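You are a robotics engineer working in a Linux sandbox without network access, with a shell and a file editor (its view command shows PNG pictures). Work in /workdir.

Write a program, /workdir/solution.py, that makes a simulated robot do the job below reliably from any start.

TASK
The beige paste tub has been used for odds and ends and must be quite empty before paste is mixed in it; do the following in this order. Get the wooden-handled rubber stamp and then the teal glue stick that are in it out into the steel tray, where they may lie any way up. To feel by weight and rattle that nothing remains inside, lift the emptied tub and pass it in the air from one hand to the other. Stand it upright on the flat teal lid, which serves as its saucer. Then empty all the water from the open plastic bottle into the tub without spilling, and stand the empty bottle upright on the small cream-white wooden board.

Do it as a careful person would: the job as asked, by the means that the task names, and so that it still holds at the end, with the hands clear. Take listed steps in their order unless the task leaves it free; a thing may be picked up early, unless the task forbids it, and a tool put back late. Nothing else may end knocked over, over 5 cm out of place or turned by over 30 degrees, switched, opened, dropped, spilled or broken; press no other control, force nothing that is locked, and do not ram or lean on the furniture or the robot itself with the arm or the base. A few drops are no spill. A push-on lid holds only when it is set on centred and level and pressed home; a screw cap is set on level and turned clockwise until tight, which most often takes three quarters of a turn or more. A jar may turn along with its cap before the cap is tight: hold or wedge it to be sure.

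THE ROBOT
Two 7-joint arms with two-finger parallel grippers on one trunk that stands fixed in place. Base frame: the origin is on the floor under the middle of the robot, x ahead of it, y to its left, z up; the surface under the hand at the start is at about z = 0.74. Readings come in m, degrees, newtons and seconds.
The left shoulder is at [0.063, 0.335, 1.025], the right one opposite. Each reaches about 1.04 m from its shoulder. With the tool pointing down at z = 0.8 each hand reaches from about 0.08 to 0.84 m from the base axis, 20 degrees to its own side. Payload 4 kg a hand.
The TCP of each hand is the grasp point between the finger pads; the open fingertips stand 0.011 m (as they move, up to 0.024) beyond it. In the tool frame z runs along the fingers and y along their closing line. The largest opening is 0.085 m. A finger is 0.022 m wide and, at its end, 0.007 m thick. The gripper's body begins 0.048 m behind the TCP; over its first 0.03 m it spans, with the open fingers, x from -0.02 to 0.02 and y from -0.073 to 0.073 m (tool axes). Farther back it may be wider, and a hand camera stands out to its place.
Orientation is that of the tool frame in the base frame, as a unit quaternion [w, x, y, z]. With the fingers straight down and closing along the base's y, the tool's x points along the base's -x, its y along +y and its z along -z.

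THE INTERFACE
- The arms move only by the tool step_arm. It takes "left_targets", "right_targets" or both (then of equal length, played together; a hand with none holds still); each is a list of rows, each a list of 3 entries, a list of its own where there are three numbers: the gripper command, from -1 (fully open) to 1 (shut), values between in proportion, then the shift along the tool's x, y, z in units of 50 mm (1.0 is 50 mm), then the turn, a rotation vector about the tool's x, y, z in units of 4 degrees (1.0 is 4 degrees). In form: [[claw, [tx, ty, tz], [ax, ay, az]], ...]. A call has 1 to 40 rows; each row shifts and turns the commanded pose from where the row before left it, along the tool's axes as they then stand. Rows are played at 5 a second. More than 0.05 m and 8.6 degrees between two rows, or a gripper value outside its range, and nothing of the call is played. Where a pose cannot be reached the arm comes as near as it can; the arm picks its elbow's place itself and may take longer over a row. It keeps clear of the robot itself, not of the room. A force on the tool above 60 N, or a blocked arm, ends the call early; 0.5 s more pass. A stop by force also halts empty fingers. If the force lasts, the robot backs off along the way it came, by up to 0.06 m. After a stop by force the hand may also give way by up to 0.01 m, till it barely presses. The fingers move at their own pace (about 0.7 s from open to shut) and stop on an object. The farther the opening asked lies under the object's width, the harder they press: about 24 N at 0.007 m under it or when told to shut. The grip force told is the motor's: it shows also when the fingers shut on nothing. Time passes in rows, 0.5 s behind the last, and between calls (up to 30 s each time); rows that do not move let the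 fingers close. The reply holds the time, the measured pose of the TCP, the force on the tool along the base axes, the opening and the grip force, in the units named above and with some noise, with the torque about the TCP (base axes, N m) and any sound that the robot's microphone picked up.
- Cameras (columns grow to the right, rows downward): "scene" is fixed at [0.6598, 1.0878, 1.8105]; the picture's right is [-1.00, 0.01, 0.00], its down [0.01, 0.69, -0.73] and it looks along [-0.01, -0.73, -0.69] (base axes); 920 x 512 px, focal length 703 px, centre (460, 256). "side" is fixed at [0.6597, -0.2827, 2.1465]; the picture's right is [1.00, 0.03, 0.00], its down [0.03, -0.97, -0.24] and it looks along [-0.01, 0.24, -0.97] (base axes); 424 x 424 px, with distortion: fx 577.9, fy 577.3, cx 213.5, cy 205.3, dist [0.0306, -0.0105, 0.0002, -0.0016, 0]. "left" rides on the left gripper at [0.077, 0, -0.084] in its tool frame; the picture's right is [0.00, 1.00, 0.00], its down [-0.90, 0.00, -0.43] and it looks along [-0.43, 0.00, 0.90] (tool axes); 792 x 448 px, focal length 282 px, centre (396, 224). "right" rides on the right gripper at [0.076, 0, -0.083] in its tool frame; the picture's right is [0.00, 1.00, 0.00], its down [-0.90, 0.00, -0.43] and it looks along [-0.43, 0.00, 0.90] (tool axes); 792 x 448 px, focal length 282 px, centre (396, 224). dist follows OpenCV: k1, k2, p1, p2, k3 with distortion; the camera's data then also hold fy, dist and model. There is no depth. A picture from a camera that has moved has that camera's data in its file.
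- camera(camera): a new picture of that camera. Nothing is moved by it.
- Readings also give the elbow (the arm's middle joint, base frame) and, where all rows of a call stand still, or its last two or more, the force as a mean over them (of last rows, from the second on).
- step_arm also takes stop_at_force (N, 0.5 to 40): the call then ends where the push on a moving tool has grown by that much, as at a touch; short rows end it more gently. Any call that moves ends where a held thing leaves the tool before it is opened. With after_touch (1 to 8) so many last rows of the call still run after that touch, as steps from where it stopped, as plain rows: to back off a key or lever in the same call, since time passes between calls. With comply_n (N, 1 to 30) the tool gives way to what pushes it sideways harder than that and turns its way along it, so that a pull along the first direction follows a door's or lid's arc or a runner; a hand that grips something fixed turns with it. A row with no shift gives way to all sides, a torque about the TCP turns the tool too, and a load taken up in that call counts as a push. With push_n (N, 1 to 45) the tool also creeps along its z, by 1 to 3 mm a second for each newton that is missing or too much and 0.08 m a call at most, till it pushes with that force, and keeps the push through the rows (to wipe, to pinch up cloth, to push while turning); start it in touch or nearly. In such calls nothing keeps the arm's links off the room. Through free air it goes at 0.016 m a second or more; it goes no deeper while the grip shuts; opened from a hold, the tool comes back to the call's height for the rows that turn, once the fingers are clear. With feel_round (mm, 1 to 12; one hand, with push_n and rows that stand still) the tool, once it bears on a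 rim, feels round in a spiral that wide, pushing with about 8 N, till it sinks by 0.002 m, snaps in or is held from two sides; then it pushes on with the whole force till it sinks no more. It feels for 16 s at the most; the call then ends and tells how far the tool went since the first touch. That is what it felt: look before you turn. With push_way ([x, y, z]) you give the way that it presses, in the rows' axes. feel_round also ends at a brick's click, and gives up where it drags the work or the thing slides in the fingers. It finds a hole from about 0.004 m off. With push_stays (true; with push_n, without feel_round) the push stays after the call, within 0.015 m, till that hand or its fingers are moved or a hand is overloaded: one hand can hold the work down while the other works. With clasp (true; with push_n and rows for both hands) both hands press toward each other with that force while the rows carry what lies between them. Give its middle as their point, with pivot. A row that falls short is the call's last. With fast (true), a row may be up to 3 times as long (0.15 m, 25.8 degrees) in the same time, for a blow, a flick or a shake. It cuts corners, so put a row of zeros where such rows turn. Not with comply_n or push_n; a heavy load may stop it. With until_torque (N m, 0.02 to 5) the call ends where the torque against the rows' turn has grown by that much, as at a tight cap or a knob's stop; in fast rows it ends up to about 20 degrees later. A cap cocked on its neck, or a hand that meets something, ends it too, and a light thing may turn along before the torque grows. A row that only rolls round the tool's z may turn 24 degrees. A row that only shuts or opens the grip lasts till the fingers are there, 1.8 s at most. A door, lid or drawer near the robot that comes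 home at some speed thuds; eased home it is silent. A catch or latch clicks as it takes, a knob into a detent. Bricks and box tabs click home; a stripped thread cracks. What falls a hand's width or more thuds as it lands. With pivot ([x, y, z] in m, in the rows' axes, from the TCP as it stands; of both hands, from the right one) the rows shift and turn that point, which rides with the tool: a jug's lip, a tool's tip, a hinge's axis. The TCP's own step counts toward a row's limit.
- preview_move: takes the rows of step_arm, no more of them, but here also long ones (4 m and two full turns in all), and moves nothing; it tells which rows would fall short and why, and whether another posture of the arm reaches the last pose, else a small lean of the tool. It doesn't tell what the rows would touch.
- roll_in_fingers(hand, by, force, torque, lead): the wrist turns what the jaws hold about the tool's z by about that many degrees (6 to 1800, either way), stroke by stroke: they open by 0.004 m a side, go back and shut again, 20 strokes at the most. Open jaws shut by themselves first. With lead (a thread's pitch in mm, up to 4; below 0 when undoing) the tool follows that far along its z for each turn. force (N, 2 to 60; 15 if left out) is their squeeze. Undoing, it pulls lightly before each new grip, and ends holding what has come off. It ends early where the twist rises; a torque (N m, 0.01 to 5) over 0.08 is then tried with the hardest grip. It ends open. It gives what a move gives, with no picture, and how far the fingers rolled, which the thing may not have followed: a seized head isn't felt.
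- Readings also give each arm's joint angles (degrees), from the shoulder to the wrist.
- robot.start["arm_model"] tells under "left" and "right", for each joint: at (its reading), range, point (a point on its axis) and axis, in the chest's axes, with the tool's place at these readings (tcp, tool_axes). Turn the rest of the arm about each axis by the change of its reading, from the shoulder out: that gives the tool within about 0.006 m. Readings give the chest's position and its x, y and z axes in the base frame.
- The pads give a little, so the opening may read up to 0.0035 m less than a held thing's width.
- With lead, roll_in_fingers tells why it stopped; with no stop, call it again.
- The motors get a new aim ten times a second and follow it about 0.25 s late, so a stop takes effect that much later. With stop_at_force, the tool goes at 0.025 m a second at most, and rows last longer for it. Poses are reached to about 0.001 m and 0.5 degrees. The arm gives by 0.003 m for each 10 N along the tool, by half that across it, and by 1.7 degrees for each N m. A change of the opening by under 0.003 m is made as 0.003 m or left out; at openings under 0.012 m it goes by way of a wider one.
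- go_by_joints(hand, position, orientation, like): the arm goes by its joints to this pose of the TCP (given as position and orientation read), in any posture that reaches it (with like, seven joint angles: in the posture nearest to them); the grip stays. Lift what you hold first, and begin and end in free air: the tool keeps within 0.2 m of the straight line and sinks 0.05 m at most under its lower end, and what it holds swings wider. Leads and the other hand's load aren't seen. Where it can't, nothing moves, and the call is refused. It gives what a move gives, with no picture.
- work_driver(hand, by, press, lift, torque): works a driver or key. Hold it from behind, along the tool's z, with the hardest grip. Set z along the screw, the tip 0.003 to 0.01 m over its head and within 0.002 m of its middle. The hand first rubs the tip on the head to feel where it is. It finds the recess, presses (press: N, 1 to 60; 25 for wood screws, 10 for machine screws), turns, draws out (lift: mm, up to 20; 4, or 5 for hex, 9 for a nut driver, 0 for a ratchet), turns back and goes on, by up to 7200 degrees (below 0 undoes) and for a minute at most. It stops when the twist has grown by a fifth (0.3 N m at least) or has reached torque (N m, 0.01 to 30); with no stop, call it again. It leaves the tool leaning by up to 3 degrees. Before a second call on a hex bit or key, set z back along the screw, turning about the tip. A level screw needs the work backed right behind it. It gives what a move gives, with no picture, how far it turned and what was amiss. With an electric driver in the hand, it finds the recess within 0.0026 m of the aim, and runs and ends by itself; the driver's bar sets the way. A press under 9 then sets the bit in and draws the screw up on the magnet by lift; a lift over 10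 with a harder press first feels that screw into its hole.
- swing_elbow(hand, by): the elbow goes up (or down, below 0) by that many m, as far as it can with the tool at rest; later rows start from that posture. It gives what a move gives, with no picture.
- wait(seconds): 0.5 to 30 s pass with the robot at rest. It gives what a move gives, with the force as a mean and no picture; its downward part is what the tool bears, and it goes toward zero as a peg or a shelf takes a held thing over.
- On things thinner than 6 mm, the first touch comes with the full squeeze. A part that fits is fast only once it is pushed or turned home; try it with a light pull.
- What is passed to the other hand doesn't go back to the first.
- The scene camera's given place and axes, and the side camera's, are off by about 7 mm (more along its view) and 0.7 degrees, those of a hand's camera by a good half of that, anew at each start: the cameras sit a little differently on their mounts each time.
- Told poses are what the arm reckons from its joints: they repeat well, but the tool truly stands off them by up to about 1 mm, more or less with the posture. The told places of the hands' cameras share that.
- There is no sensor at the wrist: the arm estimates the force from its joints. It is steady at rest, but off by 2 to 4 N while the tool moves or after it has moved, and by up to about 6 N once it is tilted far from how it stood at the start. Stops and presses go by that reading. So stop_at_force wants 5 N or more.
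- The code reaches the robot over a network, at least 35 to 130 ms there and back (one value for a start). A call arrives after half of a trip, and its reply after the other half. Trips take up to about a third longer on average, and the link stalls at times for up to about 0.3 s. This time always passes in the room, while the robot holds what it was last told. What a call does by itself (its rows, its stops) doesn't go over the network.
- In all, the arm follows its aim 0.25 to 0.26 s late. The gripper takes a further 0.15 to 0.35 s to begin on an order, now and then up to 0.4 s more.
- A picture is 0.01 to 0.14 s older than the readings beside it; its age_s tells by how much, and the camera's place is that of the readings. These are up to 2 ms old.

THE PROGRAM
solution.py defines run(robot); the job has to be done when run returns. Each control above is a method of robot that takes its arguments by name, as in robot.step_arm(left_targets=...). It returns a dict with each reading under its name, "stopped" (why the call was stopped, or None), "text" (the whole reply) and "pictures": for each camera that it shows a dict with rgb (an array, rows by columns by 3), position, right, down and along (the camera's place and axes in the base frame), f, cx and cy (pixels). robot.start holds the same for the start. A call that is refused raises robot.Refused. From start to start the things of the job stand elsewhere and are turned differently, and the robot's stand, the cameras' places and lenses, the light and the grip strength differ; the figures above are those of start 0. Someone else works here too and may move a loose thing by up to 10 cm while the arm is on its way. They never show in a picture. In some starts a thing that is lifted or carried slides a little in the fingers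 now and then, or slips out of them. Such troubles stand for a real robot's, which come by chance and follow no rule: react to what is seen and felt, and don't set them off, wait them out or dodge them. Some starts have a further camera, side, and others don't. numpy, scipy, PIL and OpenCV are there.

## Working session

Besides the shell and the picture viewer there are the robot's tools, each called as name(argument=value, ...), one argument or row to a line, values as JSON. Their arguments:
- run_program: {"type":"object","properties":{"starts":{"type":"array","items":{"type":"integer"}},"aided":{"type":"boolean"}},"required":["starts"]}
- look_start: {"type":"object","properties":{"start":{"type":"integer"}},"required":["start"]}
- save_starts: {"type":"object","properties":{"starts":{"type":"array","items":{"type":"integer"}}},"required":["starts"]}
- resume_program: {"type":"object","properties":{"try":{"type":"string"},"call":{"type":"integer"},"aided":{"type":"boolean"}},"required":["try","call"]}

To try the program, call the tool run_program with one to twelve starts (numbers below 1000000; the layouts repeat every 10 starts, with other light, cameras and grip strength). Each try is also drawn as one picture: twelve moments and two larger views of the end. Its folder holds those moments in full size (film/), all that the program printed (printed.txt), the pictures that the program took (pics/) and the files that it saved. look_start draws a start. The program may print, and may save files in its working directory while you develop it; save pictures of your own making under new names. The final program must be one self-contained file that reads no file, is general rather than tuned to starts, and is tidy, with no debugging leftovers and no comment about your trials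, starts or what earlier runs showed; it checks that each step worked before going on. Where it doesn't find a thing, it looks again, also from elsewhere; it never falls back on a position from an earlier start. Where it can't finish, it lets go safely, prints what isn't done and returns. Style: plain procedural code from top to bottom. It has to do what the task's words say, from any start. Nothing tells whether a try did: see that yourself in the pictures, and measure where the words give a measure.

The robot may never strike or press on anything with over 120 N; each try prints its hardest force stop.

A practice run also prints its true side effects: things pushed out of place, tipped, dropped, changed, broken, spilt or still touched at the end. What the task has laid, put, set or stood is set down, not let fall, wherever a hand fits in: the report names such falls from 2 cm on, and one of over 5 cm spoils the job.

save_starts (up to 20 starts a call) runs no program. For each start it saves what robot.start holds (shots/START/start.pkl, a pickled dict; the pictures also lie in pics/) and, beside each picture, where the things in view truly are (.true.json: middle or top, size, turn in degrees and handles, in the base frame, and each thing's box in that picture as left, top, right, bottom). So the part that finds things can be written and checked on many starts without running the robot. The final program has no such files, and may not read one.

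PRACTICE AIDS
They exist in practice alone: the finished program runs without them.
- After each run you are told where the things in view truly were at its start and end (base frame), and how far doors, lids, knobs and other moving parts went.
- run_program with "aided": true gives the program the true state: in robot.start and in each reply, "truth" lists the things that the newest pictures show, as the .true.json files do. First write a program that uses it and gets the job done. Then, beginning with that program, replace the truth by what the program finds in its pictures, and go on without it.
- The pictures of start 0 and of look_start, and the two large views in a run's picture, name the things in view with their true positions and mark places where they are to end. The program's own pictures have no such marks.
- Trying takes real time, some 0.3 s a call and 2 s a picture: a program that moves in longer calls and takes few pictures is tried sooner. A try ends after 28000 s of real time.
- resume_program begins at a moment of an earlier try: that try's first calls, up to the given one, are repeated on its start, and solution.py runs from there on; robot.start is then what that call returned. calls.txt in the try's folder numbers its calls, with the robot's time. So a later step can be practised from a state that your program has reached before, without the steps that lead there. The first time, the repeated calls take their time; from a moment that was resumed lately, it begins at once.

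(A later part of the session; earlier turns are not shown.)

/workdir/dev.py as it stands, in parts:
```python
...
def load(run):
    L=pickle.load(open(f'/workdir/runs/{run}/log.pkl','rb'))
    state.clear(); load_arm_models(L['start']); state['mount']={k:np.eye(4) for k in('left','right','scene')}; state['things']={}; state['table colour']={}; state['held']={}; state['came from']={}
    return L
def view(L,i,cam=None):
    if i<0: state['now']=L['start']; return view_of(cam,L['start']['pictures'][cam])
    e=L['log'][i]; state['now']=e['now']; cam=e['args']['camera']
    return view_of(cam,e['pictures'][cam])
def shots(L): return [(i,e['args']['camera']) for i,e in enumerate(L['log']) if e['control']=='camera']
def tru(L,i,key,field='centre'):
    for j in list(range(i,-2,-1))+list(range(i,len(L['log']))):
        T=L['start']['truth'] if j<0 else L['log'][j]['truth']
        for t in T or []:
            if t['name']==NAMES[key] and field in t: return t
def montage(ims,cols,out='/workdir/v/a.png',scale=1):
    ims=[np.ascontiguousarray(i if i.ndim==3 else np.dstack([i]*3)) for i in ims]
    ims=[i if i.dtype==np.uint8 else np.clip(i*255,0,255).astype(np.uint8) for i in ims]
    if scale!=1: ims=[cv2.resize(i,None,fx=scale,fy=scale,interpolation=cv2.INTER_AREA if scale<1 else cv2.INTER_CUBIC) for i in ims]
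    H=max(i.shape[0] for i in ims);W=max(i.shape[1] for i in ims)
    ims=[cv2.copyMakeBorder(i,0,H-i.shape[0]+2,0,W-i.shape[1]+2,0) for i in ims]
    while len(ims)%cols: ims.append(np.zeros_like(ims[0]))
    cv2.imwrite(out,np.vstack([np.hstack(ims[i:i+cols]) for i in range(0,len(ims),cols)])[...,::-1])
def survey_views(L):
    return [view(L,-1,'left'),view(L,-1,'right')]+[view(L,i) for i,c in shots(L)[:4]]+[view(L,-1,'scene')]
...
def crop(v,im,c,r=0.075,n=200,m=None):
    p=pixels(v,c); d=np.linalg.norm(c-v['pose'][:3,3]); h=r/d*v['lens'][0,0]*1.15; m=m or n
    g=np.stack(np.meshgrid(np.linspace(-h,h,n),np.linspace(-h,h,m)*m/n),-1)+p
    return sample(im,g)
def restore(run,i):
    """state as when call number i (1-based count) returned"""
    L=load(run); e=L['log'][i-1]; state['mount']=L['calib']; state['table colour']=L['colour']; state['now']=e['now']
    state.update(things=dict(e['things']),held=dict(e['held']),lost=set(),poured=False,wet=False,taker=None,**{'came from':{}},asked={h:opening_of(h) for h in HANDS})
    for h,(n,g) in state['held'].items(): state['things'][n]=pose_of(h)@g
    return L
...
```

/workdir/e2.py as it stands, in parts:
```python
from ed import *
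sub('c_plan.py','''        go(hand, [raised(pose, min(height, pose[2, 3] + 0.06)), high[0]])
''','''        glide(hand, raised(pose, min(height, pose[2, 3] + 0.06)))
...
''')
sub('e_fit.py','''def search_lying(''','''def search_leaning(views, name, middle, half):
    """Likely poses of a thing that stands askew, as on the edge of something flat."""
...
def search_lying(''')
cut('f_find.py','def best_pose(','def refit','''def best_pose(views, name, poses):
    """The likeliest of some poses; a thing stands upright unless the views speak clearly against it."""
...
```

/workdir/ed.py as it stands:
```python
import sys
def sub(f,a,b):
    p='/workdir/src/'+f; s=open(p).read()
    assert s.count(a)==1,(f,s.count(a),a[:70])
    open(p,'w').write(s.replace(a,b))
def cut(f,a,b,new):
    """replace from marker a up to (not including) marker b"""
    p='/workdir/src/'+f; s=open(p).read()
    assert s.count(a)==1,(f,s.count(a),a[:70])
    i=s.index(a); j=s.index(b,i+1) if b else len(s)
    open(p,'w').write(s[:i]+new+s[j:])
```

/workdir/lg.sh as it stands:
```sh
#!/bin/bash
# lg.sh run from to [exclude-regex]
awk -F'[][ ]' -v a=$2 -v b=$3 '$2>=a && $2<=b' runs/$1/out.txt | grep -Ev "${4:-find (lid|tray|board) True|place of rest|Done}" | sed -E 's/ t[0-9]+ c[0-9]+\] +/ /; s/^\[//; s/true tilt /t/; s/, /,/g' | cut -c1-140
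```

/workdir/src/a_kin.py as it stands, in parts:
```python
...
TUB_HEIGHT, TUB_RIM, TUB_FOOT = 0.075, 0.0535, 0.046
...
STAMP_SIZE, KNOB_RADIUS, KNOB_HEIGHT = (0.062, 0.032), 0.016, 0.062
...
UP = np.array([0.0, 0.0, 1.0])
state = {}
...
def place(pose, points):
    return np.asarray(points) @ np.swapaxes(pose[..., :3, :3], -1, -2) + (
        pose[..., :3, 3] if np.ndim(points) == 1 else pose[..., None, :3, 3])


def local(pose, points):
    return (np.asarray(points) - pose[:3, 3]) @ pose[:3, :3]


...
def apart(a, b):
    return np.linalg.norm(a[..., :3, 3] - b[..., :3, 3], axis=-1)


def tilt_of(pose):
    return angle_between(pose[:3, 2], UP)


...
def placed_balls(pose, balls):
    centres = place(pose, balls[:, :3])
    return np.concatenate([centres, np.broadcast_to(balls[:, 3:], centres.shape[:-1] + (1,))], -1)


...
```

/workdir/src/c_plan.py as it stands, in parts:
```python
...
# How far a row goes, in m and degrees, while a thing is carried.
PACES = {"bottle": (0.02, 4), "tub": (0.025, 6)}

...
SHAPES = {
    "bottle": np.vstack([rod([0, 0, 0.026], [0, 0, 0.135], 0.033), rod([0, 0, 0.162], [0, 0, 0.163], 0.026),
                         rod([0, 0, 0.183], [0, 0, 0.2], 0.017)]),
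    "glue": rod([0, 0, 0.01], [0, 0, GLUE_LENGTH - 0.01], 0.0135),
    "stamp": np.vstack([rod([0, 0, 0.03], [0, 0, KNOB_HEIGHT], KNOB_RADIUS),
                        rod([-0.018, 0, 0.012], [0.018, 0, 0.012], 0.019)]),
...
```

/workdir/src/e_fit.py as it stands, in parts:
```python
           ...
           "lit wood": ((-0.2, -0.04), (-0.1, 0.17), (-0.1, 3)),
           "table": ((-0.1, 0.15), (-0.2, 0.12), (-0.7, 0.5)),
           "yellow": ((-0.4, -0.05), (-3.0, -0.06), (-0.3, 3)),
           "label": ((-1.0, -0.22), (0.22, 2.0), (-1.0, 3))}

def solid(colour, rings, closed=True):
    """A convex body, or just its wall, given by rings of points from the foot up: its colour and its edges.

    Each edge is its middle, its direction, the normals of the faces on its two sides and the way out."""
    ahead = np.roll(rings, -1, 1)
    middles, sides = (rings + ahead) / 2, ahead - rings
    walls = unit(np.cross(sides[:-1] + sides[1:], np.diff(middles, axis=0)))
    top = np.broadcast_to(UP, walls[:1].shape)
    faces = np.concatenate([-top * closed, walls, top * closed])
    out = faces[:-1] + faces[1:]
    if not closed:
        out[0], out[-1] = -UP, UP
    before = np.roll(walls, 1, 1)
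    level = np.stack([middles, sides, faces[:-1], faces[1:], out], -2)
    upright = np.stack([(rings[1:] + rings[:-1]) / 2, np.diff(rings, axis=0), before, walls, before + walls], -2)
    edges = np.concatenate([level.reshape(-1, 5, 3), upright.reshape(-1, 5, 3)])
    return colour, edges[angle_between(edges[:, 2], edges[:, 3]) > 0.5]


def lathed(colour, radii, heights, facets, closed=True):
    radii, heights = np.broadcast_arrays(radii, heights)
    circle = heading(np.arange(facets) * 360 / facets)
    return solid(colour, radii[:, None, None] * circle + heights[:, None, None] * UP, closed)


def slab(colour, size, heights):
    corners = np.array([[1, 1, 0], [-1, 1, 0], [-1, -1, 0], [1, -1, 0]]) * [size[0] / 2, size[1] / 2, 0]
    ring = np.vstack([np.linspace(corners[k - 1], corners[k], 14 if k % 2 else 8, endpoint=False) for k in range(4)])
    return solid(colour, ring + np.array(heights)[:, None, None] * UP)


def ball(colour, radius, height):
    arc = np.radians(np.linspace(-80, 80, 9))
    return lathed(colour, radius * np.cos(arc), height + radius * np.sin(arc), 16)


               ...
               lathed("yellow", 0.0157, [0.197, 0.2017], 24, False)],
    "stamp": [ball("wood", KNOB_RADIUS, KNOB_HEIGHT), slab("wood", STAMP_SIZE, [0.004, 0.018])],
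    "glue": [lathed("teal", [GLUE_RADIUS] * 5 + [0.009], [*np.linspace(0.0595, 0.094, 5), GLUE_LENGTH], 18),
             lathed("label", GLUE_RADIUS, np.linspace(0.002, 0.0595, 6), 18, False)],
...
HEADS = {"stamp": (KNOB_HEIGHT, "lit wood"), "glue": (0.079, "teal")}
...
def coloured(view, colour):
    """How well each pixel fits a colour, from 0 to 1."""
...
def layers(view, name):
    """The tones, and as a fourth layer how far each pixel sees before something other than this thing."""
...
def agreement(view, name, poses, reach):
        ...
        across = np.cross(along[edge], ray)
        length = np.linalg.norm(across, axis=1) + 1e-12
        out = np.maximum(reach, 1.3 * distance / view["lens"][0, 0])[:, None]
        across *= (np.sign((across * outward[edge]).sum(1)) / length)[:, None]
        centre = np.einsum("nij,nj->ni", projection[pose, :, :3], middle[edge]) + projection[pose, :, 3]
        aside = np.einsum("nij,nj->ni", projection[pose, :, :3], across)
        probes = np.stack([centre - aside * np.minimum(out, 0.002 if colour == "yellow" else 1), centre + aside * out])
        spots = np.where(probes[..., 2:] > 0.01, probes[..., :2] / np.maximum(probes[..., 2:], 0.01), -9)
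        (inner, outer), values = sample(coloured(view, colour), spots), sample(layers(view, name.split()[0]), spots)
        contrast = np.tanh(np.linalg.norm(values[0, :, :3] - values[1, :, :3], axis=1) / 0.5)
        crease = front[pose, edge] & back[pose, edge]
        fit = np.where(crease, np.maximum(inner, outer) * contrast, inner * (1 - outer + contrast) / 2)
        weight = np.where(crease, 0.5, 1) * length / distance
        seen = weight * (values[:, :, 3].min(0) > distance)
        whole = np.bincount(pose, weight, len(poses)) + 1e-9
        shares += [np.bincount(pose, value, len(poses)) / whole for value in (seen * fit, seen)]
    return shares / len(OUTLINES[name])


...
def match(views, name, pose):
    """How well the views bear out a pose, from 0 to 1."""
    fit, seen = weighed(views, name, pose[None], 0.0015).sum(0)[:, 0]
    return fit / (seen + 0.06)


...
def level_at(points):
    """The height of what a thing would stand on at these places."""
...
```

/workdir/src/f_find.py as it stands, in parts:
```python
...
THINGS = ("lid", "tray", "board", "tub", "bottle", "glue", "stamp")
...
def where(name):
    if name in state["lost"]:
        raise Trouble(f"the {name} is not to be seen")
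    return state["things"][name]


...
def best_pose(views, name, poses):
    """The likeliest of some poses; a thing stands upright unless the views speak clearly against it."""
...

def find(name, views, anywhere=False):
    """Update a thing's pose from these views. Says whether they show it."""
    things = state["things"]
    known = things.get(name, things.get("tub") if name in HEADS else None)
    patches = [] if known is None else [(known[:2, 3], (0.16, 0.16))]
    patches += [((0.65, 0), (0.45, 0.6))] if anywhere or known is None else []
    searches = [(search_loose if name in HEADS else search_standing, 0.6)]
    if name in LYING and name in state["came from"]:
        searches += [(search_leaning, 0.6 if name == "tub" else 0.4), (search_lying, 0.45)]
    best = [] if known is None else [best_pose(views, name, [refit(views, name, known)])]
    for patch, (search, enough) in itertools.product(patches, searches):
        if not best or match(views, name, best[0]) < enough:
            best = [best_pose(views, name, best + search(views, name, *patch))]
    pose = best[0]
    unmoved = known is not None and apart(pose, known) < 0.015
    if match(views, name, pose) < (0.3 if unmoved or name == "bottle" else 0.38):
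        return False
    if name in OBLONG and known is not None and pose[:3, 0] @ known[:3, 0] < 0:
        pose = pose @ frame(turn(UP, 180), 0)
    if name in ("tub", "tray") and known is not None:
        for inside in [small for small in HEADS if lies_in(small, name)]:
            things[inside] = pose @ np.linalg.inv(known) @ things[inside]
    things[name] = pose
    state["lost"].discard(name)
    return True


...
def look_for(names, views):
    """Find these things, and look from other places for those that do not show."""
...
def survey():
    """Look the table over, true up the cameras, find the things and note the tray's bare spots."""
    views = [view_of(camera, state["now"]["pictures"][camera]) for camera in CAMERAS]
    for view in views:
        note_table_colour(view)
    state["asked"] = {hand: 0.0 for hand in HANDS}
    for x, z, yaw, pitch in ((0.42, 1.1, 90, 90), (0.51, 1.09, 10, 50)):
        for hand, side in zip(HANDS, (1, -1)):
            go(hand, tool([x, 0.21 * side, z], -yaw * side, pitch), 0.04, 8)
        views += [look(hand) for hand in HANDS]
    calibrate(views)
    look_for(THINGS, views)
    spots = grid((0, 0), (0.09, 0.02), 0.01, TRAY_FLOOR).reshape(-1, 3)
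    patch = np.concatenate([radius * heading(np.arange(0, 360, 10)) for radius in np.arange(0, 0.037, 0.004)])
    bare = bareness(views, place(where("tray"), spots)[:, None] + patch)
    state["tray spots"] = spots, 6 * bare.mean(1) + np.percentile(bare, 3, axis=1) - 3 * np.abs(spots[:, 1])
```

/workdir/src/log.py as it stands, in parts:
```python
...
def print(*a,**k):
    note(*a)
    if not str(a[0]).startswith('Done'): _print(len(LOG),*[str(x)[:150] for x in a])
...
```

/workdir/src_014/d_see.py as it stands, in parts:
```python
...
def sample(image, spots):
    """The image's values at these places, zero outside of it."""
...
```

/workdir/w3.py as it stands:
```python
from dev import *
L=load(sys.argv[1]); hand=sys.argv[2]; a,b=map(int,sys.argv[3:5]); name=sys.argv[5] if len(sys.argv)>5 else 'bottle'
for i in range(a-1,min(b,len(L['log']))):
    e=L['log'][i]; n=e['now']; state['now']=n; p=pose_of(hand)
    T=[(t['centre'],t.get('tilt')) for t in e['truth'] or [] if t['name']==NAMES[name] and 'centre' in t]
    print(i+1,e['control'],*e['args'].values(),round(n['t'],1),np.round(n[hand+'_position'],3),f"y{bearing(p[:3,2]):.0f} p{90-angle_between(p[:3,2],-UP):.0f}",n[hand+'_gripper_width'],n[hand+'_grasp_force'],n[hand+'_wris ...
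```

run_program(
  starts=[50,51,52,43,54,57],
  aided=true,
)

```text
start 50: the program ran to its end; ended at 500 s after 245 calls; force stops 0; side effects: none; picture: runs/017_start50/film.png
truly, at the start (base frame, m): rubber stamp middle [0.623, -0.063, 0.791], turned -142.0 degrees; steel tray top [0.466, 0.218, 0.744], turned -166.0 degrees; glue stick middle [0.583, -0.095, 0.808], turned -139.0 degrees; paste tub middle [0.611, -0.071, 0.778], turned -140.0 degrees; tub lid middle [0.424, -0.108, 0.746], turned -142.0 degrees; water bottle middle [0.66, -0.219, 0.846], turned -131.0 degrees; primed board middle [0.958, 0.234, 0.744], turned -169.0 degrees; paper ball middle [0.509, -0.367, 0.757]; sponge middle [0.41, -0.453, 0.756]
truly, at the end (base frame, m): rubber stamp middle [0.381, 0.201, 0.783], turned -83.0 degrees; steel tray top [0.466, 0.218, 0.744], turned -166.0 degrees; glue stick middle [0.437, 0.219, 0.792], turned -116.0 degrees; paste tub middle [0.424, -0.11, 0.791], turned -28.0 degrees; tub lid middle [0.424, -0.108, 0.746], turned -142.0 degrees; water bottle middle [0.902, 0.222, 0.854], turned -107.0 degrees; primed board middle [0.958, 0.234, 0.744], turned -169.0 degrees; sponge middle [0.41, -0.453, 0.756]; paper ball middle [0.383, -0.551, 0.755]; paper ball middle [0.509, -0.367, 0.757]; practice sheet middle [0.593, -0.494, 0.74], its own corners [[0.615, -0.368, 0.74], [0.467, -0.516, 0.74], [0.571, -0.621, 0.74], [0.72, -0.472, 0.74]], 100% lying open; pot sharpener middle [0.532, 0.231, 0.76], turned -135.0 degrees; steel tray middle [0.466, 0.218, 0.753], turned -166.0 degrees; ruler middle [0.611, 0.28, 0.764], turned -112.0 degrees; sharpener crank middle [0.443, -0.759, 0.801], turned to 0.0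 degrees (shut 0.0, open 360.0)
truly, parts that move: sharpener crank turns from 0 (shut) to 360 (open) degrees: 0 at the start, 0 to 0 on the way, 0 at the end; shavings drawer slides from 0 (shut) to 46 (open) mm: 0 at the start, 0 to 0 on the way, 0 at the end
27 Trying again, as the stamp has slipped out of the right hand.
196 Trying again, as the bottle has slipped out of the left hand.
203 Trying again, as the left hand finds no way to the bottle.

start 51: the program ran to its end; ended at 514 s after 260 calls; force stops 0; side effects: none; picture: runs/017_start51/film.png
truly, at the start (base frame, m): rubber stamp middle [0.623, -0.063, 0.791], turned -142.0 degrees; steel tray top [0.466, 0.218, 0.744], turned -166.0 degrees; glue stick middle [0.583, -0.095, 0.808], turned -139.0 degrees; paste tub middle [0.611, -0.071, 0.778], turned -140.0 degrees; tub lid middle [0.448, -0.133, 0.746], turned -5.0 degrees; water bottle middle [0.528, -0.288, 0.846], turned 46.0 degrees; primed board middle [0.88, 0.132, 0.744], turned 28.0 degrees; steel tray middle [0.466, 0.218, 0.753], turned -166.0 degrees; pot sharpener middle [0.532, 0.231, 0.76], turned -135.0 degrees; ruler middle [0.611, 0.28, 0.764], turned -112.0 degrees; paper ball middle [0.509, -0.367, 0.757]
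truly, at the end (base frame, m): rubber stamp middle [0.398, 0.202, 0.783], turned -141.0 degrees; steel tray top [0.466, 0.218, 0.744], turned -166.0 degrees; glue stick middle [0.466, 0.218, 0.792], turned -82.0 degrees; paste tub middle [0.448, -0.134, 0.791], turned -115.0 degrees; tub lid middle [0.448, -0.133, 0.746], turned -5.0 degrees; water bottle middle [0.882, 0.132, 0.855], turned 103.0 degrees; primed board middle [0.88, 0.132, 0.744], turned 28.0 degrees; sponge middle [0.41, -0.453, 0.756]; paper ball middle [0.383, -0.551, 0.755]; paper ball middle [0.509, -0.367, 0.757]; practice sheet middle [0.593, -0.494, 0.74], its own corners [[0.615, -0.368, 0.74], [0.467, -0.516, 0.74], [0.571, -0.621, 0.74], [0.72, -0.472, 0.74]], 100% lying open; pot sharpener middle [0.532, 0.231, 0.76], turned -135.0 degrees; steel tray middle [0.466, 0.218, 0.753], turned -166.0 degrees; ruler middle [0.611, 0.28, 0.764], turned -112.0 degrees; shavings drawer middle [0.485, -0.71, 0.763], slid to 0.0 (shut 0.0, open 0.046)
truly, parts that move: shavings drawer slides from 0 (shut) to 46 (open) mm: 0 at the start, 0 to 0 on the way, 0 at the end; sharpener crank turns from 0 (shut) to 360 (open) degrees: 0 at the start, 0 to 0 on the way, 0 at the end
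27 Trying again, as the stamp has slipped out of the right hand.
89 Trying again, as the glue has slipped out of the right hand.
131 Trying again, as the tub has slipped out of the right hand.

start 52: the program ran to its end; ended at 397 s after 125 calls; force stops 0; side effects: none; picture: runs/017_start52/film.png
truly, at the start (base frame, m): rubber stamp middle [0.694, -0.063, 0.791], turned -142.0 degrees; steel tray top [0.536, 0.218, 0.744], turned -166.0 degrees; glue stick middle [0.654, -0.095, 0.808], turned -139.0 degrees; paste tub middle [0.682, -0.071, 0.778], turned -140.0 degrees; tub lid middle [0.501, -0.102, 0.746], turned 33.0 degrees; water bottle middle [0.677, -0.263, 0.846], turned 96.0 degrees; primed board middle [0.952, 0.233, 0.744], turned -142.0 degrees
truly, at the end (base frame, m): rubber stamp middle [0.427, -0.05, 0.756], turned -50.0 degrees; steel tray top [0.536, 0.218, 0.744], turned -166.0 degrees; glue stick middle [0.66, -0.092, 0.792], turned -138.0 degrees; paste tub middle [0.683, -0.072, 0.778], turned -139.0 degrees; tub lid middle [0.501, -0.102, 0.746], turned 33.0 degrees; water bottle middle [0.677, -0.263, 0.846], turned 96.0 degrees; primed board middle [0.952, 0.233, 0.744], turned -142.0 degrees; sponge middle [0.481, -0.452, 0.756]; paper ball middle [0.453, -0.551, 0.755]; paper ball middle [0.579, -0.367, 0.757]
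truly, parts that move: shavings drawer slides from 0 (shut) to 46 (open) mm: 0 at the start, 0 to 0 on the way, 0 at the end
31 Trying again, as the stamp has slipped out of the right hand.
52 Trying again, as the stamp is not to be seen.
64 Trying again, as the stamp is not to be seen where it was.
76 Trying again, as the right hand was stopped: stopped in row 11 (right hand): the force on the tool changed by as much as was asked; the commanded pose
88 Trying again, as the right hand was stopped: stopped in row 11 (right hand): the force on the tool changed by as much as was asked; the commanded pose
100 Trying again, as the right hand was stopped: stopped in row 11 (right hand): the force on the tool changed by as much as was asked; the commanded pose
112 Trying again, as the right hand was stopped: stopped in row 11 (right hand): the force on the tool changed by as much as was asked; the commanded pose
124 Trying again, as the right hand was stopped: stopped in row 11 (right hand): the force on the tool changed by as much as was asked; the commanded pose
125 Not done: get the stamp into the tray; get the glue stick into the tray; pass the tub from hand to hand; stand the tub on its lid; pour the water into the tub;

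start 43: the program ran to its end; ended at 646 s after 306 calls; force stops 0; side effects: none; picture: runs/017_start43/film.png
truly, at the start (base frame, m): rubber stamp middle [0.623, -0.063, 0.791], turned -142.0 degrees; steel tray top [0.466, 0.218, 0.744], turned -166.0 degrees; glue stick middle [0.583, -0.095, 0.808], turned -139.0 degrees; paste tub middle [0.611, -0.071, 0.778], turned -140.0 degrees; tub lid middle [0.475, -0.147, 0.746], turned 146.0 degrees; water bottle middle [0.619, -0.253, 0.846], turned -138.0 degrees; primed board middle [0.873, 0.148, 0.744], turned -50.0 degrees; paper ball middle [0.509, -0.367, 0.757]
truly, at the end (base frame, m): rubber stamp middle [0.387, 0.194, 0.783], turned -86.0 degrees; steel tray top [0.466, 0.218, 0.744], turned -166.0 degrees; glue stick middle [0.42, 0.249, 0.757], turned 96.0 degrees; paste tub middle [0.474, -0.149, 0.791], turned -162.0 degrees; tub lid middle [0.475, -0.147, 0.746], turned 146.0 degrees; water bottle middle [0.873, 0.145, 0.854], turned -161.0 degrees; primed board middle [0.873, 0.148, 0.744], turned -50.0 degrees; sponge middle [0.41, -0.453, 0.756]; paper ball middle [0.383, -0.551, 0.755]; paper ball middle [0.509, -0.367, 0.757]; practice sheet middle [0.593, -0.494, 0.74], its own corners [[0.615, -0.368, 0.74], [0.467, -0.516, 0.74], [0.571, -0.621, 0.74], [0.72, -0.472, 0.74]], 100% lying open; pot sharpener middle [0.532, 0.231, 0.76], turned -135.0 degrees; steel tray middle [0.466, 0.218, 0.753], turned -166.0 degrees; ruler middle [0.611, 0.28, 0.764], turned -112.0 degrees; sharpener crank middle [0.443, -0.759, 0.801], turned to 0.0 degrees (shut 0.0, open 360.0)
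truly, parts that move: sharpener crank turns from 0 (shut) to 360 (open) degrees: 0 at the start, 0 to 0 on the way, 0 at the end; shavings drawer slides from 0 (shut) to 46 (open) mm: 0 at the start, 0 to 0 on the way, 0 at the end
27 Trying again, as the stamp has slipped out of the right hand.
87 Trying again, as the glue has slipped out of the right hand.
121 Trying again, as the tub has slipped out of the left hand.
142 Trying again, as the left hand finds no way to the lid.
212 Trying again, as the bottle has slipped in the right hand.

start 54: the program ran to its end; ended at 829 s after 160 calls; force stops 0; side effects: none; picture: runs/017_start54/film.png
truly, at the start (base frame, m): rubber stamp middle [0.659, -0.098, 0.791], turned -142.0 degrees; steel tray top [0.501, 0.182, 0.744], turned -166.0 degrees; glue stick middle [0.619, -0.13, 0.808], turned -139.0 degrees; paste tub middle [0.647, -0.106, 0.778], turned -140.0 degrees; tub lid middle [0.523, -0.202, 0.746], turned 93.0 degrees; water bottle middle [0.874, -0.365, 0.846], turned 101.0 degrees; primed board middle [0.919, 0.12, 0.744], turned 92.0 degrees; paper ball middle [0.544, -0.402, 0.757]; sponge middle [0.445, -0.488, 0.756]
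truly, at the end (base frame, m): rubber stamp middle [0.471, -0.047, 0.756], turned 126.0 degrees; steel tray top [0.501, 0.182, 0.744], turned -166.0 degrees; glue stick middle [0.624, -0.127, 0.792], turned -138.0 degrees; paste tub middle [0.647, -0.107, 0.778], turned -138.0 degrees; tub lid middle [0.523, -0.202, 0.746], turned 93.0 degrees; water bottle middle [0.874, -0.365, 0.846], turned 101.0 degrees; primed board middle [0.919, 0.12, 0.744], turned 92.0 degrees; sponge middle [0.445, -0.488, 0.756]; paper ball middle [0.418, -0.587, 0.755]; paper ball middle [0.544, -0.402, 0.757]; practice sheet middle [0.629, -0.53, 0.74], its own corners [[0.651, -0.403, 0.74], [0.502, -0.552, 0.74], [0.607, -0.656, 0.74], [0.755, -0.508, 0.74]], 100% lying open
31 Trying again, as the stamp has slipped out of the right hand.
52 Trying again, as the stamp is not to be seen.
70 Trying again, as the stamp is not to be seen.
88 Trying again, as the stamp is not to be seen.
106 Trying again, as the stamp is not to be seen.
124 Trying again, as the stamp is not to be seen.
142 Trying again, as the stamp is not to be seen.
160 Trying again, as the stamp is not to be seen.
160 Not done: get the stamp into the tray; get the glue stick into the tray; pass the tub from hand to hand; stand the tub on its lid; pour the water into the tub;

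start 57: the program ran to its end; ended at 729 s after 297 calls; force stops 1, the hardest at 72 N; side effects: water bottle tipped; picture: runs/017_start57/film.png
truly, at the start (base frame, m): rubber stamp middle [0.694, -0.063, 0.791], turned -142.0 degrees; steel tray top [0.536, 0.218, 0.744], turned -166.0 degrees; glue stick middle [0.654, -0.095, 0.808], turned -139.0 degrees; paste tub middle [0.682, -0.071, 0.778], turned -140.0 degrees; tub lid middle [0.402, -0.011, 0.746], turned 27.0 degrees; water bottle middle [0.769, -0.273, 0.846], turned 76.0 degrees; primed board middle [0.962, 0.236, 0.744], turned -152.0 degrees; paper ball middle [0.579, -0.367, 0.757]
truly, at the end (base frame, m): rubber stamp middle [0.486, 0.204, 0.783], turned -101.0 degrees; steel tray top [0.536, 0.218, 0.744], turned -166.0 degrees; glue stick middle [0.541, 0.238, 0.792], turned -110.0 degrees; paste tub middle [0.403, -0.011, 0.791], turned -112.0 degrees; tub lid middle [0.402, -0.011, 0.746], turned 27.0 degrees; water bottle middle [0.835, -0.025, 0.771], turned 79.0 degrees; primed board middle [0.962, 0.236, 0.744], turned -152.0 degrees; sponge middle [0.481, -0.453, 0.756]; paper ball middle [0.453, -0.551, 0.755]; paper ball middle [0.579, -0.367, 0.757]
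truly, parts that move: shavings drawer slides from 0 (shut) to 46 (open) mm: 0 at the start, 0 to 0 on the way, 0 at the end; sharpener crank turns from 0 (shut) to 360 (open) degrees: 0 at the start, 0 to 0 on the way, 0 at the end; clip jaw turns from 0 (shut) to 40 (open) degrees: -0 at the start, -0 to -0 on the way, -0 at the end
58 Trying again, as the glue has slipped out of the right hand.
102 Trying again, as the right hand was stopped: it fell short.
205 Trying again, as the bottle has slipped out of the left hand.
227 Trying again, as the right hand finds no way to the bottle.
238 Trying again, as the left hand finds no way to the bottle.
250 Trying again, as the right hand finds no way to the bottle.
257 Trying again, as the left hand finds no way to the bottle.
273 Trying again, as the right hand finds no way to the bottle.
287 Trying again, as the left hand finds no way to the bottle.
296 STOPPED stopped in row 5 (right hand): the force on the tool passed its limit at 72 N (the readings are from after the stop); the commanded pose is now the me
296 Trying again, as the right hand was stopped: stopped in row 5 (right hand): the force on the tool passed its limit at 72 N (the readings are from afte
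297 In clearing the hands and looking the work over, the right hand was stopped: it fell short.
297 Not done: stand the bottle on the board
```

```bash
cd /workdir && X='find (lid|tray|board|bottle|tub|glue) True|place of rest|Done'; ./lg.sh 017_start52 30 77 "$X" | head -20;  ./lg.sh 017_start57 280 297 'find (lid|tray|board|stamp|tub|glue) True'; python3 w3.py 017_start57 right 294 297; python3 - <<'E'
from dev import *
ims=[]
def add(run,i,name,r,dr=False):
    L=restore(run,i); v=view(L,i-1); c=np.array(tru(L,i,name)['centre'])
    ims.append(crop(v,v['rgb'],c,r,200)); ims.append(crop(v,coloured(v,'wood'),c,r,200)); ims.append(crop(v,coloured(v,'lit wood'),c,r,200))
for run in ('017_start52','017_start54'):
    L=load(run); s=[(j+1,c) for j,c in shots(L) if 31<j<66]; print(s, tru(L,50,'stamp'))
    for i,c in [s[k] for k in (0,1,2,3,4,7)]: add(run,i,'stamp',0.055)
montage(ims,6)
E
```

```text
30 HOOK ('drop','stamp','set_down enter',0.25)
31 SOUND heard: thud
31 enter FAILED right the tray 807
31 Trying again,as the stamp has slipped out of the right hand.
37 find stamp False [0.606,0.043,0.802] 0d ERR [166,83,46] t89 q0.08
38 enter left a view n386 k35 s2.43 1 [0.56,0.13,0.97] y-60 p65 dq1
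40 find stamp False [0.606,0.043,0.802] 0d ERR [166,83,46] t89 q0.06
41 enter right a view n369 k63 s2.42 1 [0.68,-0.32,0.97] y45 p65 dq1
43 find stamp False [0.606,0.043,0.802] 0d ERR [166,83,46] t89 q0.07
44 enter left a view n376 k39 s2.43 1 [0.68,0.27,0.97] y-45 p65 dq0
46 find stamp False [0.606,0.043,0.802] 0d ERR [166,83,46] t89 q0.06
47 enter right a view n481 k71 s2.44 1 [0.42,-0.35,0.97] y76 p65 dq1
49 find stamp False [0.606,0.043,0.802] 0d ERR [166,83,46] t89 q0.06
50 enter left a view n419 k31 s2.44 1 [0.42,0.3,0.97] y-75 p65 dq1
52 find stamp False [0.606,0.043,0.802] 0d ERR [166,83,46] t89 q0.06
52 Trying again,as the stamp is not to be seen.
55 find stamp True [0.484,0.012,0.843] 72d ERR [44,52,87] t89 q0.38
57 enter right the stamp n1572 k116 s1.12 1 [0.49,0.01,0.96] y-40 p70 dq17
60 find stamp True [0.426,-0.097,0.748] 99d ERR [-14,-57,-8] t89 q0.39
61 enter right the stamp n1872 k84 s1.13 1 [0.43,-0.1,0.89] y-80 p70 dq15
280 enter right its place of rest n43 k3 s0.78 J [0.4,-0.45,1.12] y61 p40 dq3
283 find bottle False [0.38,-0.857,0.738] 18d ERR [-486,-823,68] t90 q0.00
284 enter right a view n381 k47 s2.44 1 [0.28,-0.83,0.97] y-15 p65 dq1
286 enter right its place of rest n45 k5 s0.99 1 [0.4,-0.45,1.12] y30 p40 dq5
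286 find bottle True [0.515,-0.745,0.739] 3d ERR [-321,-713,74] t90 q0.41
287 enter FAILED left the bottle 0
287 Trying again,as the left hand finds no way to the bottle.
290 find bottle True [0.661,-0.677,0.774] 90d ERR [-254,-722,3] t90 q0.45
292 enter right the bottle n12 k133 s1.02 1 [0.54,-0.75,0.87] y18 p57 dq11
295 find bottle True [0.742,-0.751,0.74] 0d ERR [-93,-726,76] t90 q0.42
296 STOPPED stopped in row 5 (right hand): the force on the tool passed its limit at 72 N (the readings are from after the stop); the comman
296 enter FAILED right the bottle 12
296 Trying again,as the right hand was stopped: stopped in row 5 (right hand): the force on the tool passed its limit at 72 N (the readings 
297 enter FAILED right its place of rest 45
297 In clearing the hands and looking the work over,the right hand was stopped: it fell short.
297 Not done: stand the bottle on the board
294 camera right 716.0 [ 0.535 -0.754  0.87 ] y18 p57 0.0852 0.1 [2.4, -0.1, -0.2] ([0.835, -0.025, 0.771], 90)
295 camera scene 716.0 [ 0.535 -0.754  0.87 ] y18 p57 0.0852 0.1 [2.4, -0.1, -0.2] ([0.835, -0.025, 0.771], 90)
296 step_arm 6 725.5 [ 0.543 -0.761  0.865] y31 p44 0.0852 0.1 [-0.9, -2.4, -0.8] ([0.835, -0.025, 0.771], 90)
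297 step_arm 13 728.8 [ 0.404 -0.443  1.11 ] y56 p40 0.0852 0.2 [4.0, -0.9, -0.7] ([0.835, -0.025, 0.771], 90)
[(35, 'left'), (36, 'right'), (37, 'scene'), (39, 'left'), (42, 'right'), (45, 'left'), (48, 'right'), (51, 'left'), (53, 'left'), (54, 'right'), (55, 'scene'), (58, 'left'), (59, 'right'), (60, 'scene'), (62, 'left'), (63, 'right'), (64, 'scene')] {'name': 'rubber stamp', 'centre': [0.423, -0.054, 0.756], 'size': [0.062, 0.032, 0.078], 'yaw': -50.0, 'tilt': 89, 'foot_top_z': [0.739, 0.772], 'handles': [[0.44, -0.04, 0.756]]}
[(35, 'left'), (36, 'right'), (37, 'scene'), (39, 'left'), (42, 'right'), (45, 'left'), (48, 'right'), (51, 'left'), (53, 'left'), (54, 'right'), (55, 'scene'), (57, 'left'), (60, 'right'), (63, 'left'), (66, 'right')] {'name': 'rubber stamp', 'centre': [0.471, -0.047, 0.756], 'size': [0.062, 0.032, 0.078], 'yaw': 126.0, 'tilt': 89, 'foot_top_z': [0.739, 0.772], 'handles': [[0.454, -0.06, 0.756]]}
```

View /workdir/v/a.png

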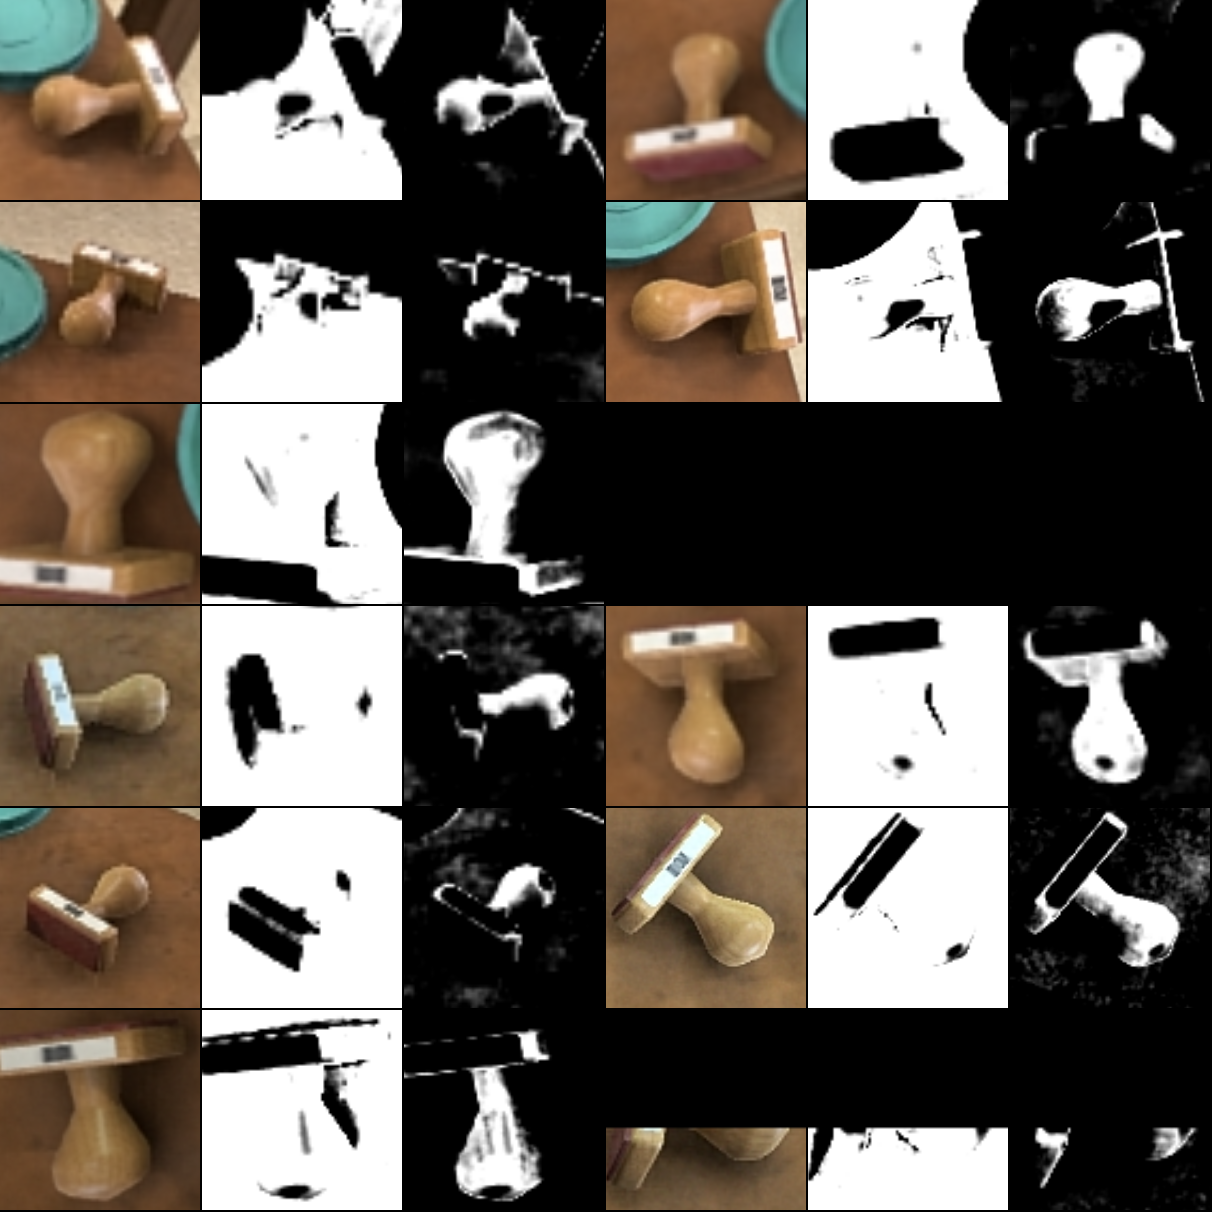

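```bash
cd /workdir && cat u6.py | head -30; cat > e5.py <<'E'
from ed import *
sub('e_fit.py','''    "stamp": [ball("wood", KNOB_RADIUS, KNOB_HEIGHT), slab("wood", STAMP_SIZE, [0.004, 0.018])],
''','''    "stamp": [lathed("wood", [0.0075, 0.0107, 0.0137, 0.0155, KNOB_RADIUS, 0.0145, 0.0105, 0.003],
                     [0.036, 0.044, 0.052, 0.058, 0.063, 0.069, 0.074, 0.078], 16),
              slab("wood", STAMP_SIZE, [0.004, 0.018])],
''')
sub('e_fit.py','''        (inner, outer), values = sample(coloured(view, colour), spots), sample(layers(view, name.split()[0]), spots)
''','''        values = sample(layers(view, name.split()[0]), spots)
''')
sub('e_fit.py','''        fit = np.where(crease, np.maximum(inner, outer) * contrast, inner * (1 - outer + contrast) / 2)
''','''        shades = [sample(coloured(view, shade), spots) for shade in SHADES.get(colour, [colour])]
        fit = np.max([np.where(crease, np.maximum(inner, outer) * contrast, inner * (1 - outer + contrast) / 2)
                      for inner, outer in shades], 0)
''')
sub('e_fit.py','''

def solid(colour''','''
# Wood stands out from the table only where it is lit.
SHADES = {"wood": ("wood", "lit wood")}


def solid(colour''')
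sub('e_fit.py','''           "table": ((-0.1, 0.15), (-0.2, 0.12), (-0.7, 0.5)),
''','')
sub('f_find.py','''def find(name, views''','''def plausible(name, pose):
    """Whether a thing can be there: within the work area, not afloat, and not a look-alike that was always there."""
    middle = place(pose, 0.04 * UP)
    if (np.abs(middle[:2] - AREA[0]) > AREA[1]).any():
        return False
    if name in HEADS and "tub" in state["things"] and np.hypot(*local(state["things"]["tub"], middle)[:2]) > TUB_RIM:
        balls = placed_balls(pose, SHAPES[name])
        if (balls[:, 2] - balls[:, 3]).min() > level_at(middle) + 0.015:
            return False
    if name not in state["came from"] or apart(pose, state["first poses"][name]) < 0.04:
        return True
    return match(state["first views"], name, pose) < 0.2


def find(name, views''')
sub('f_find.py','''    patches += [((0.65, 0), (0.45, 0.6))] if''','''    patches += [AREA] if''')
sub('f_find.py','''            best = [best_pose(views, name, best + search(views, name, *patch))]
    pose = best[0]
''','''            best += [pose for pose in search(views, name, *patch) if plausible(name, pose)]
            best = best and [best_pose(views, name, best)]
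    if not best:
        return False
    pose = best[0]
''')
sub('f_find.py','''EYE = ''','''AREA = (0.65, 0), (0.45, 0.6)
EYE = ''')
sub('f_find.py','''    look_for(THINGS, views)
''','''    look_for(THINGS, views)
    state["first views"], state["first poses"] = views, {name: where(name) for name in THINGS}
''')
sub('f_find.py','(known[:2, 3], (0.16, 0.16))','(known[:2, 3], (0.2, 0.2) if name in state["came from"] else (0.14, 0.14))')
sub('f_find.py','''    patches = [] if known is None else [(known[:2, 3], (0.2, 0.2) if name in state["came from"] else (0.14, 0.14))]
''','''    far = 0.2 if name in state["came from"] else 0.14
    patches = [] if known is None else [(known[:2, 3], (far, far))]
''')
sub('c_plan.py','''PACES = {"bottle": (0.02, 4), "tub": (0.025, 6)}''','''PACES = {"bottle": (0.018, 4), "tub": (0.02, 6), "stamp": (0.02, 6), "glue": (0.02, 6)}''')
E
python3 e5.py; grep -n '"table"' src/*.py; cat >> dev.py <<'E'
def restore2(run,i):
    L=load(run); state['mount']=L['calib']; state['table colour']=L['colour']
    first=survey_views(L); poses=[e['things'] for e in L['log'] if len(e['things'])==7][0]
    L=restore(run,i); state.update(L['log'][i-1].get('extra',{})); state['first views'],state['first poses']=first,poses
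    return L
E
cat > w9.py <<'E'
from dev import *
import time
for run,ids,name,anyw in eval(sys.argv[1]):
    L=restore2(run,ids[0]); V=[view(L,i-1) for i in ids]; t=tru(L,ids[-1],name); t0=time.time()
    ok=find(name,V,anyw); p=state['things'][name]
    print(run,ids,ok,((place(p,UP*t['size'][2]/2)-t['centre'])*1000).round(),int(tilt_of(p)),t['tilt'],round(match(V,name,p),2),round(time.time()-t0),'s',flush=True)
E
python3 w9.py "[(r,i,'stamp',0) for r in ('017_start52','017_start54') for i in ([35,36,37],[35,36,37,39],[35,36,37,39,42])]+[('016_start41',[38,39,40],'stamp',0),('016_start45',[35,36,37],'stamp',0),('016_start43',[37,38,39],'stamp',0),('016_start43',[49,50,51],'stamp',0)]"
```

```text
from u5 import *
for run in sys.argv[1:]:
    o=[]
    for name in ('stamp','glue'):
        for i in finds(run,name)[1:]:
            L=restore(run,i); V=views_at(L,i); state['things']['tub']=L['log'][i]['things']['tub']
            ok=find(name,V); p=state['things'][name]; t=tru(L,i-1,name)
            d=middle_of(name,p)-t['handles'][0] if name=='stamp' else place(p,UP*t['size'][2]/2)-t['centre']
            o.append(f"{name[0]}{'' if ok else 'MISS'}{(d*1000).round().astype(int).tolist()}{tilt_of(p):.0f}d q{match(V,name,p):.2f}")
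    print(run[4:],' '.join(o),flush=True)
017_start52 [35, 36, 37] True [1. 3. 5.] 101 89 0.48 4 s
017_start52 [35, 36, 37, 39] True [0. 2. 7.] 104 89 0.44 6 s
017_start52 [35, 36, 37, 39, 42] True [0. 1. 2.] 90 89 0.49 7 s
017_start54 [35, 36, 37] True [-1.  0.  2.] 96 89 0.48 4 s
017_start54 [35, 36, 37, 39] True [-14.   4.  14.] 125 89 0.4 5 s
017_start54 [35, 36, 37, 39, 42] True [-1.  1. -0.] 86 89 0.53 7 s
016_start41 [38, 39, 40] True [ 1. -0. -2.] 0 0 0.58 4 s
016_start45 [35, 36, 37] True [ 5.  0. -0.] 90 89 0.58 4 s
016_start43 [37, 38, 39] True [  8. -12.  -7.] 0 40 0.56 5 s
016_start43 [49, 50, 51] True [  8. -12.  -7.] 0 41 0.6 1 s
```

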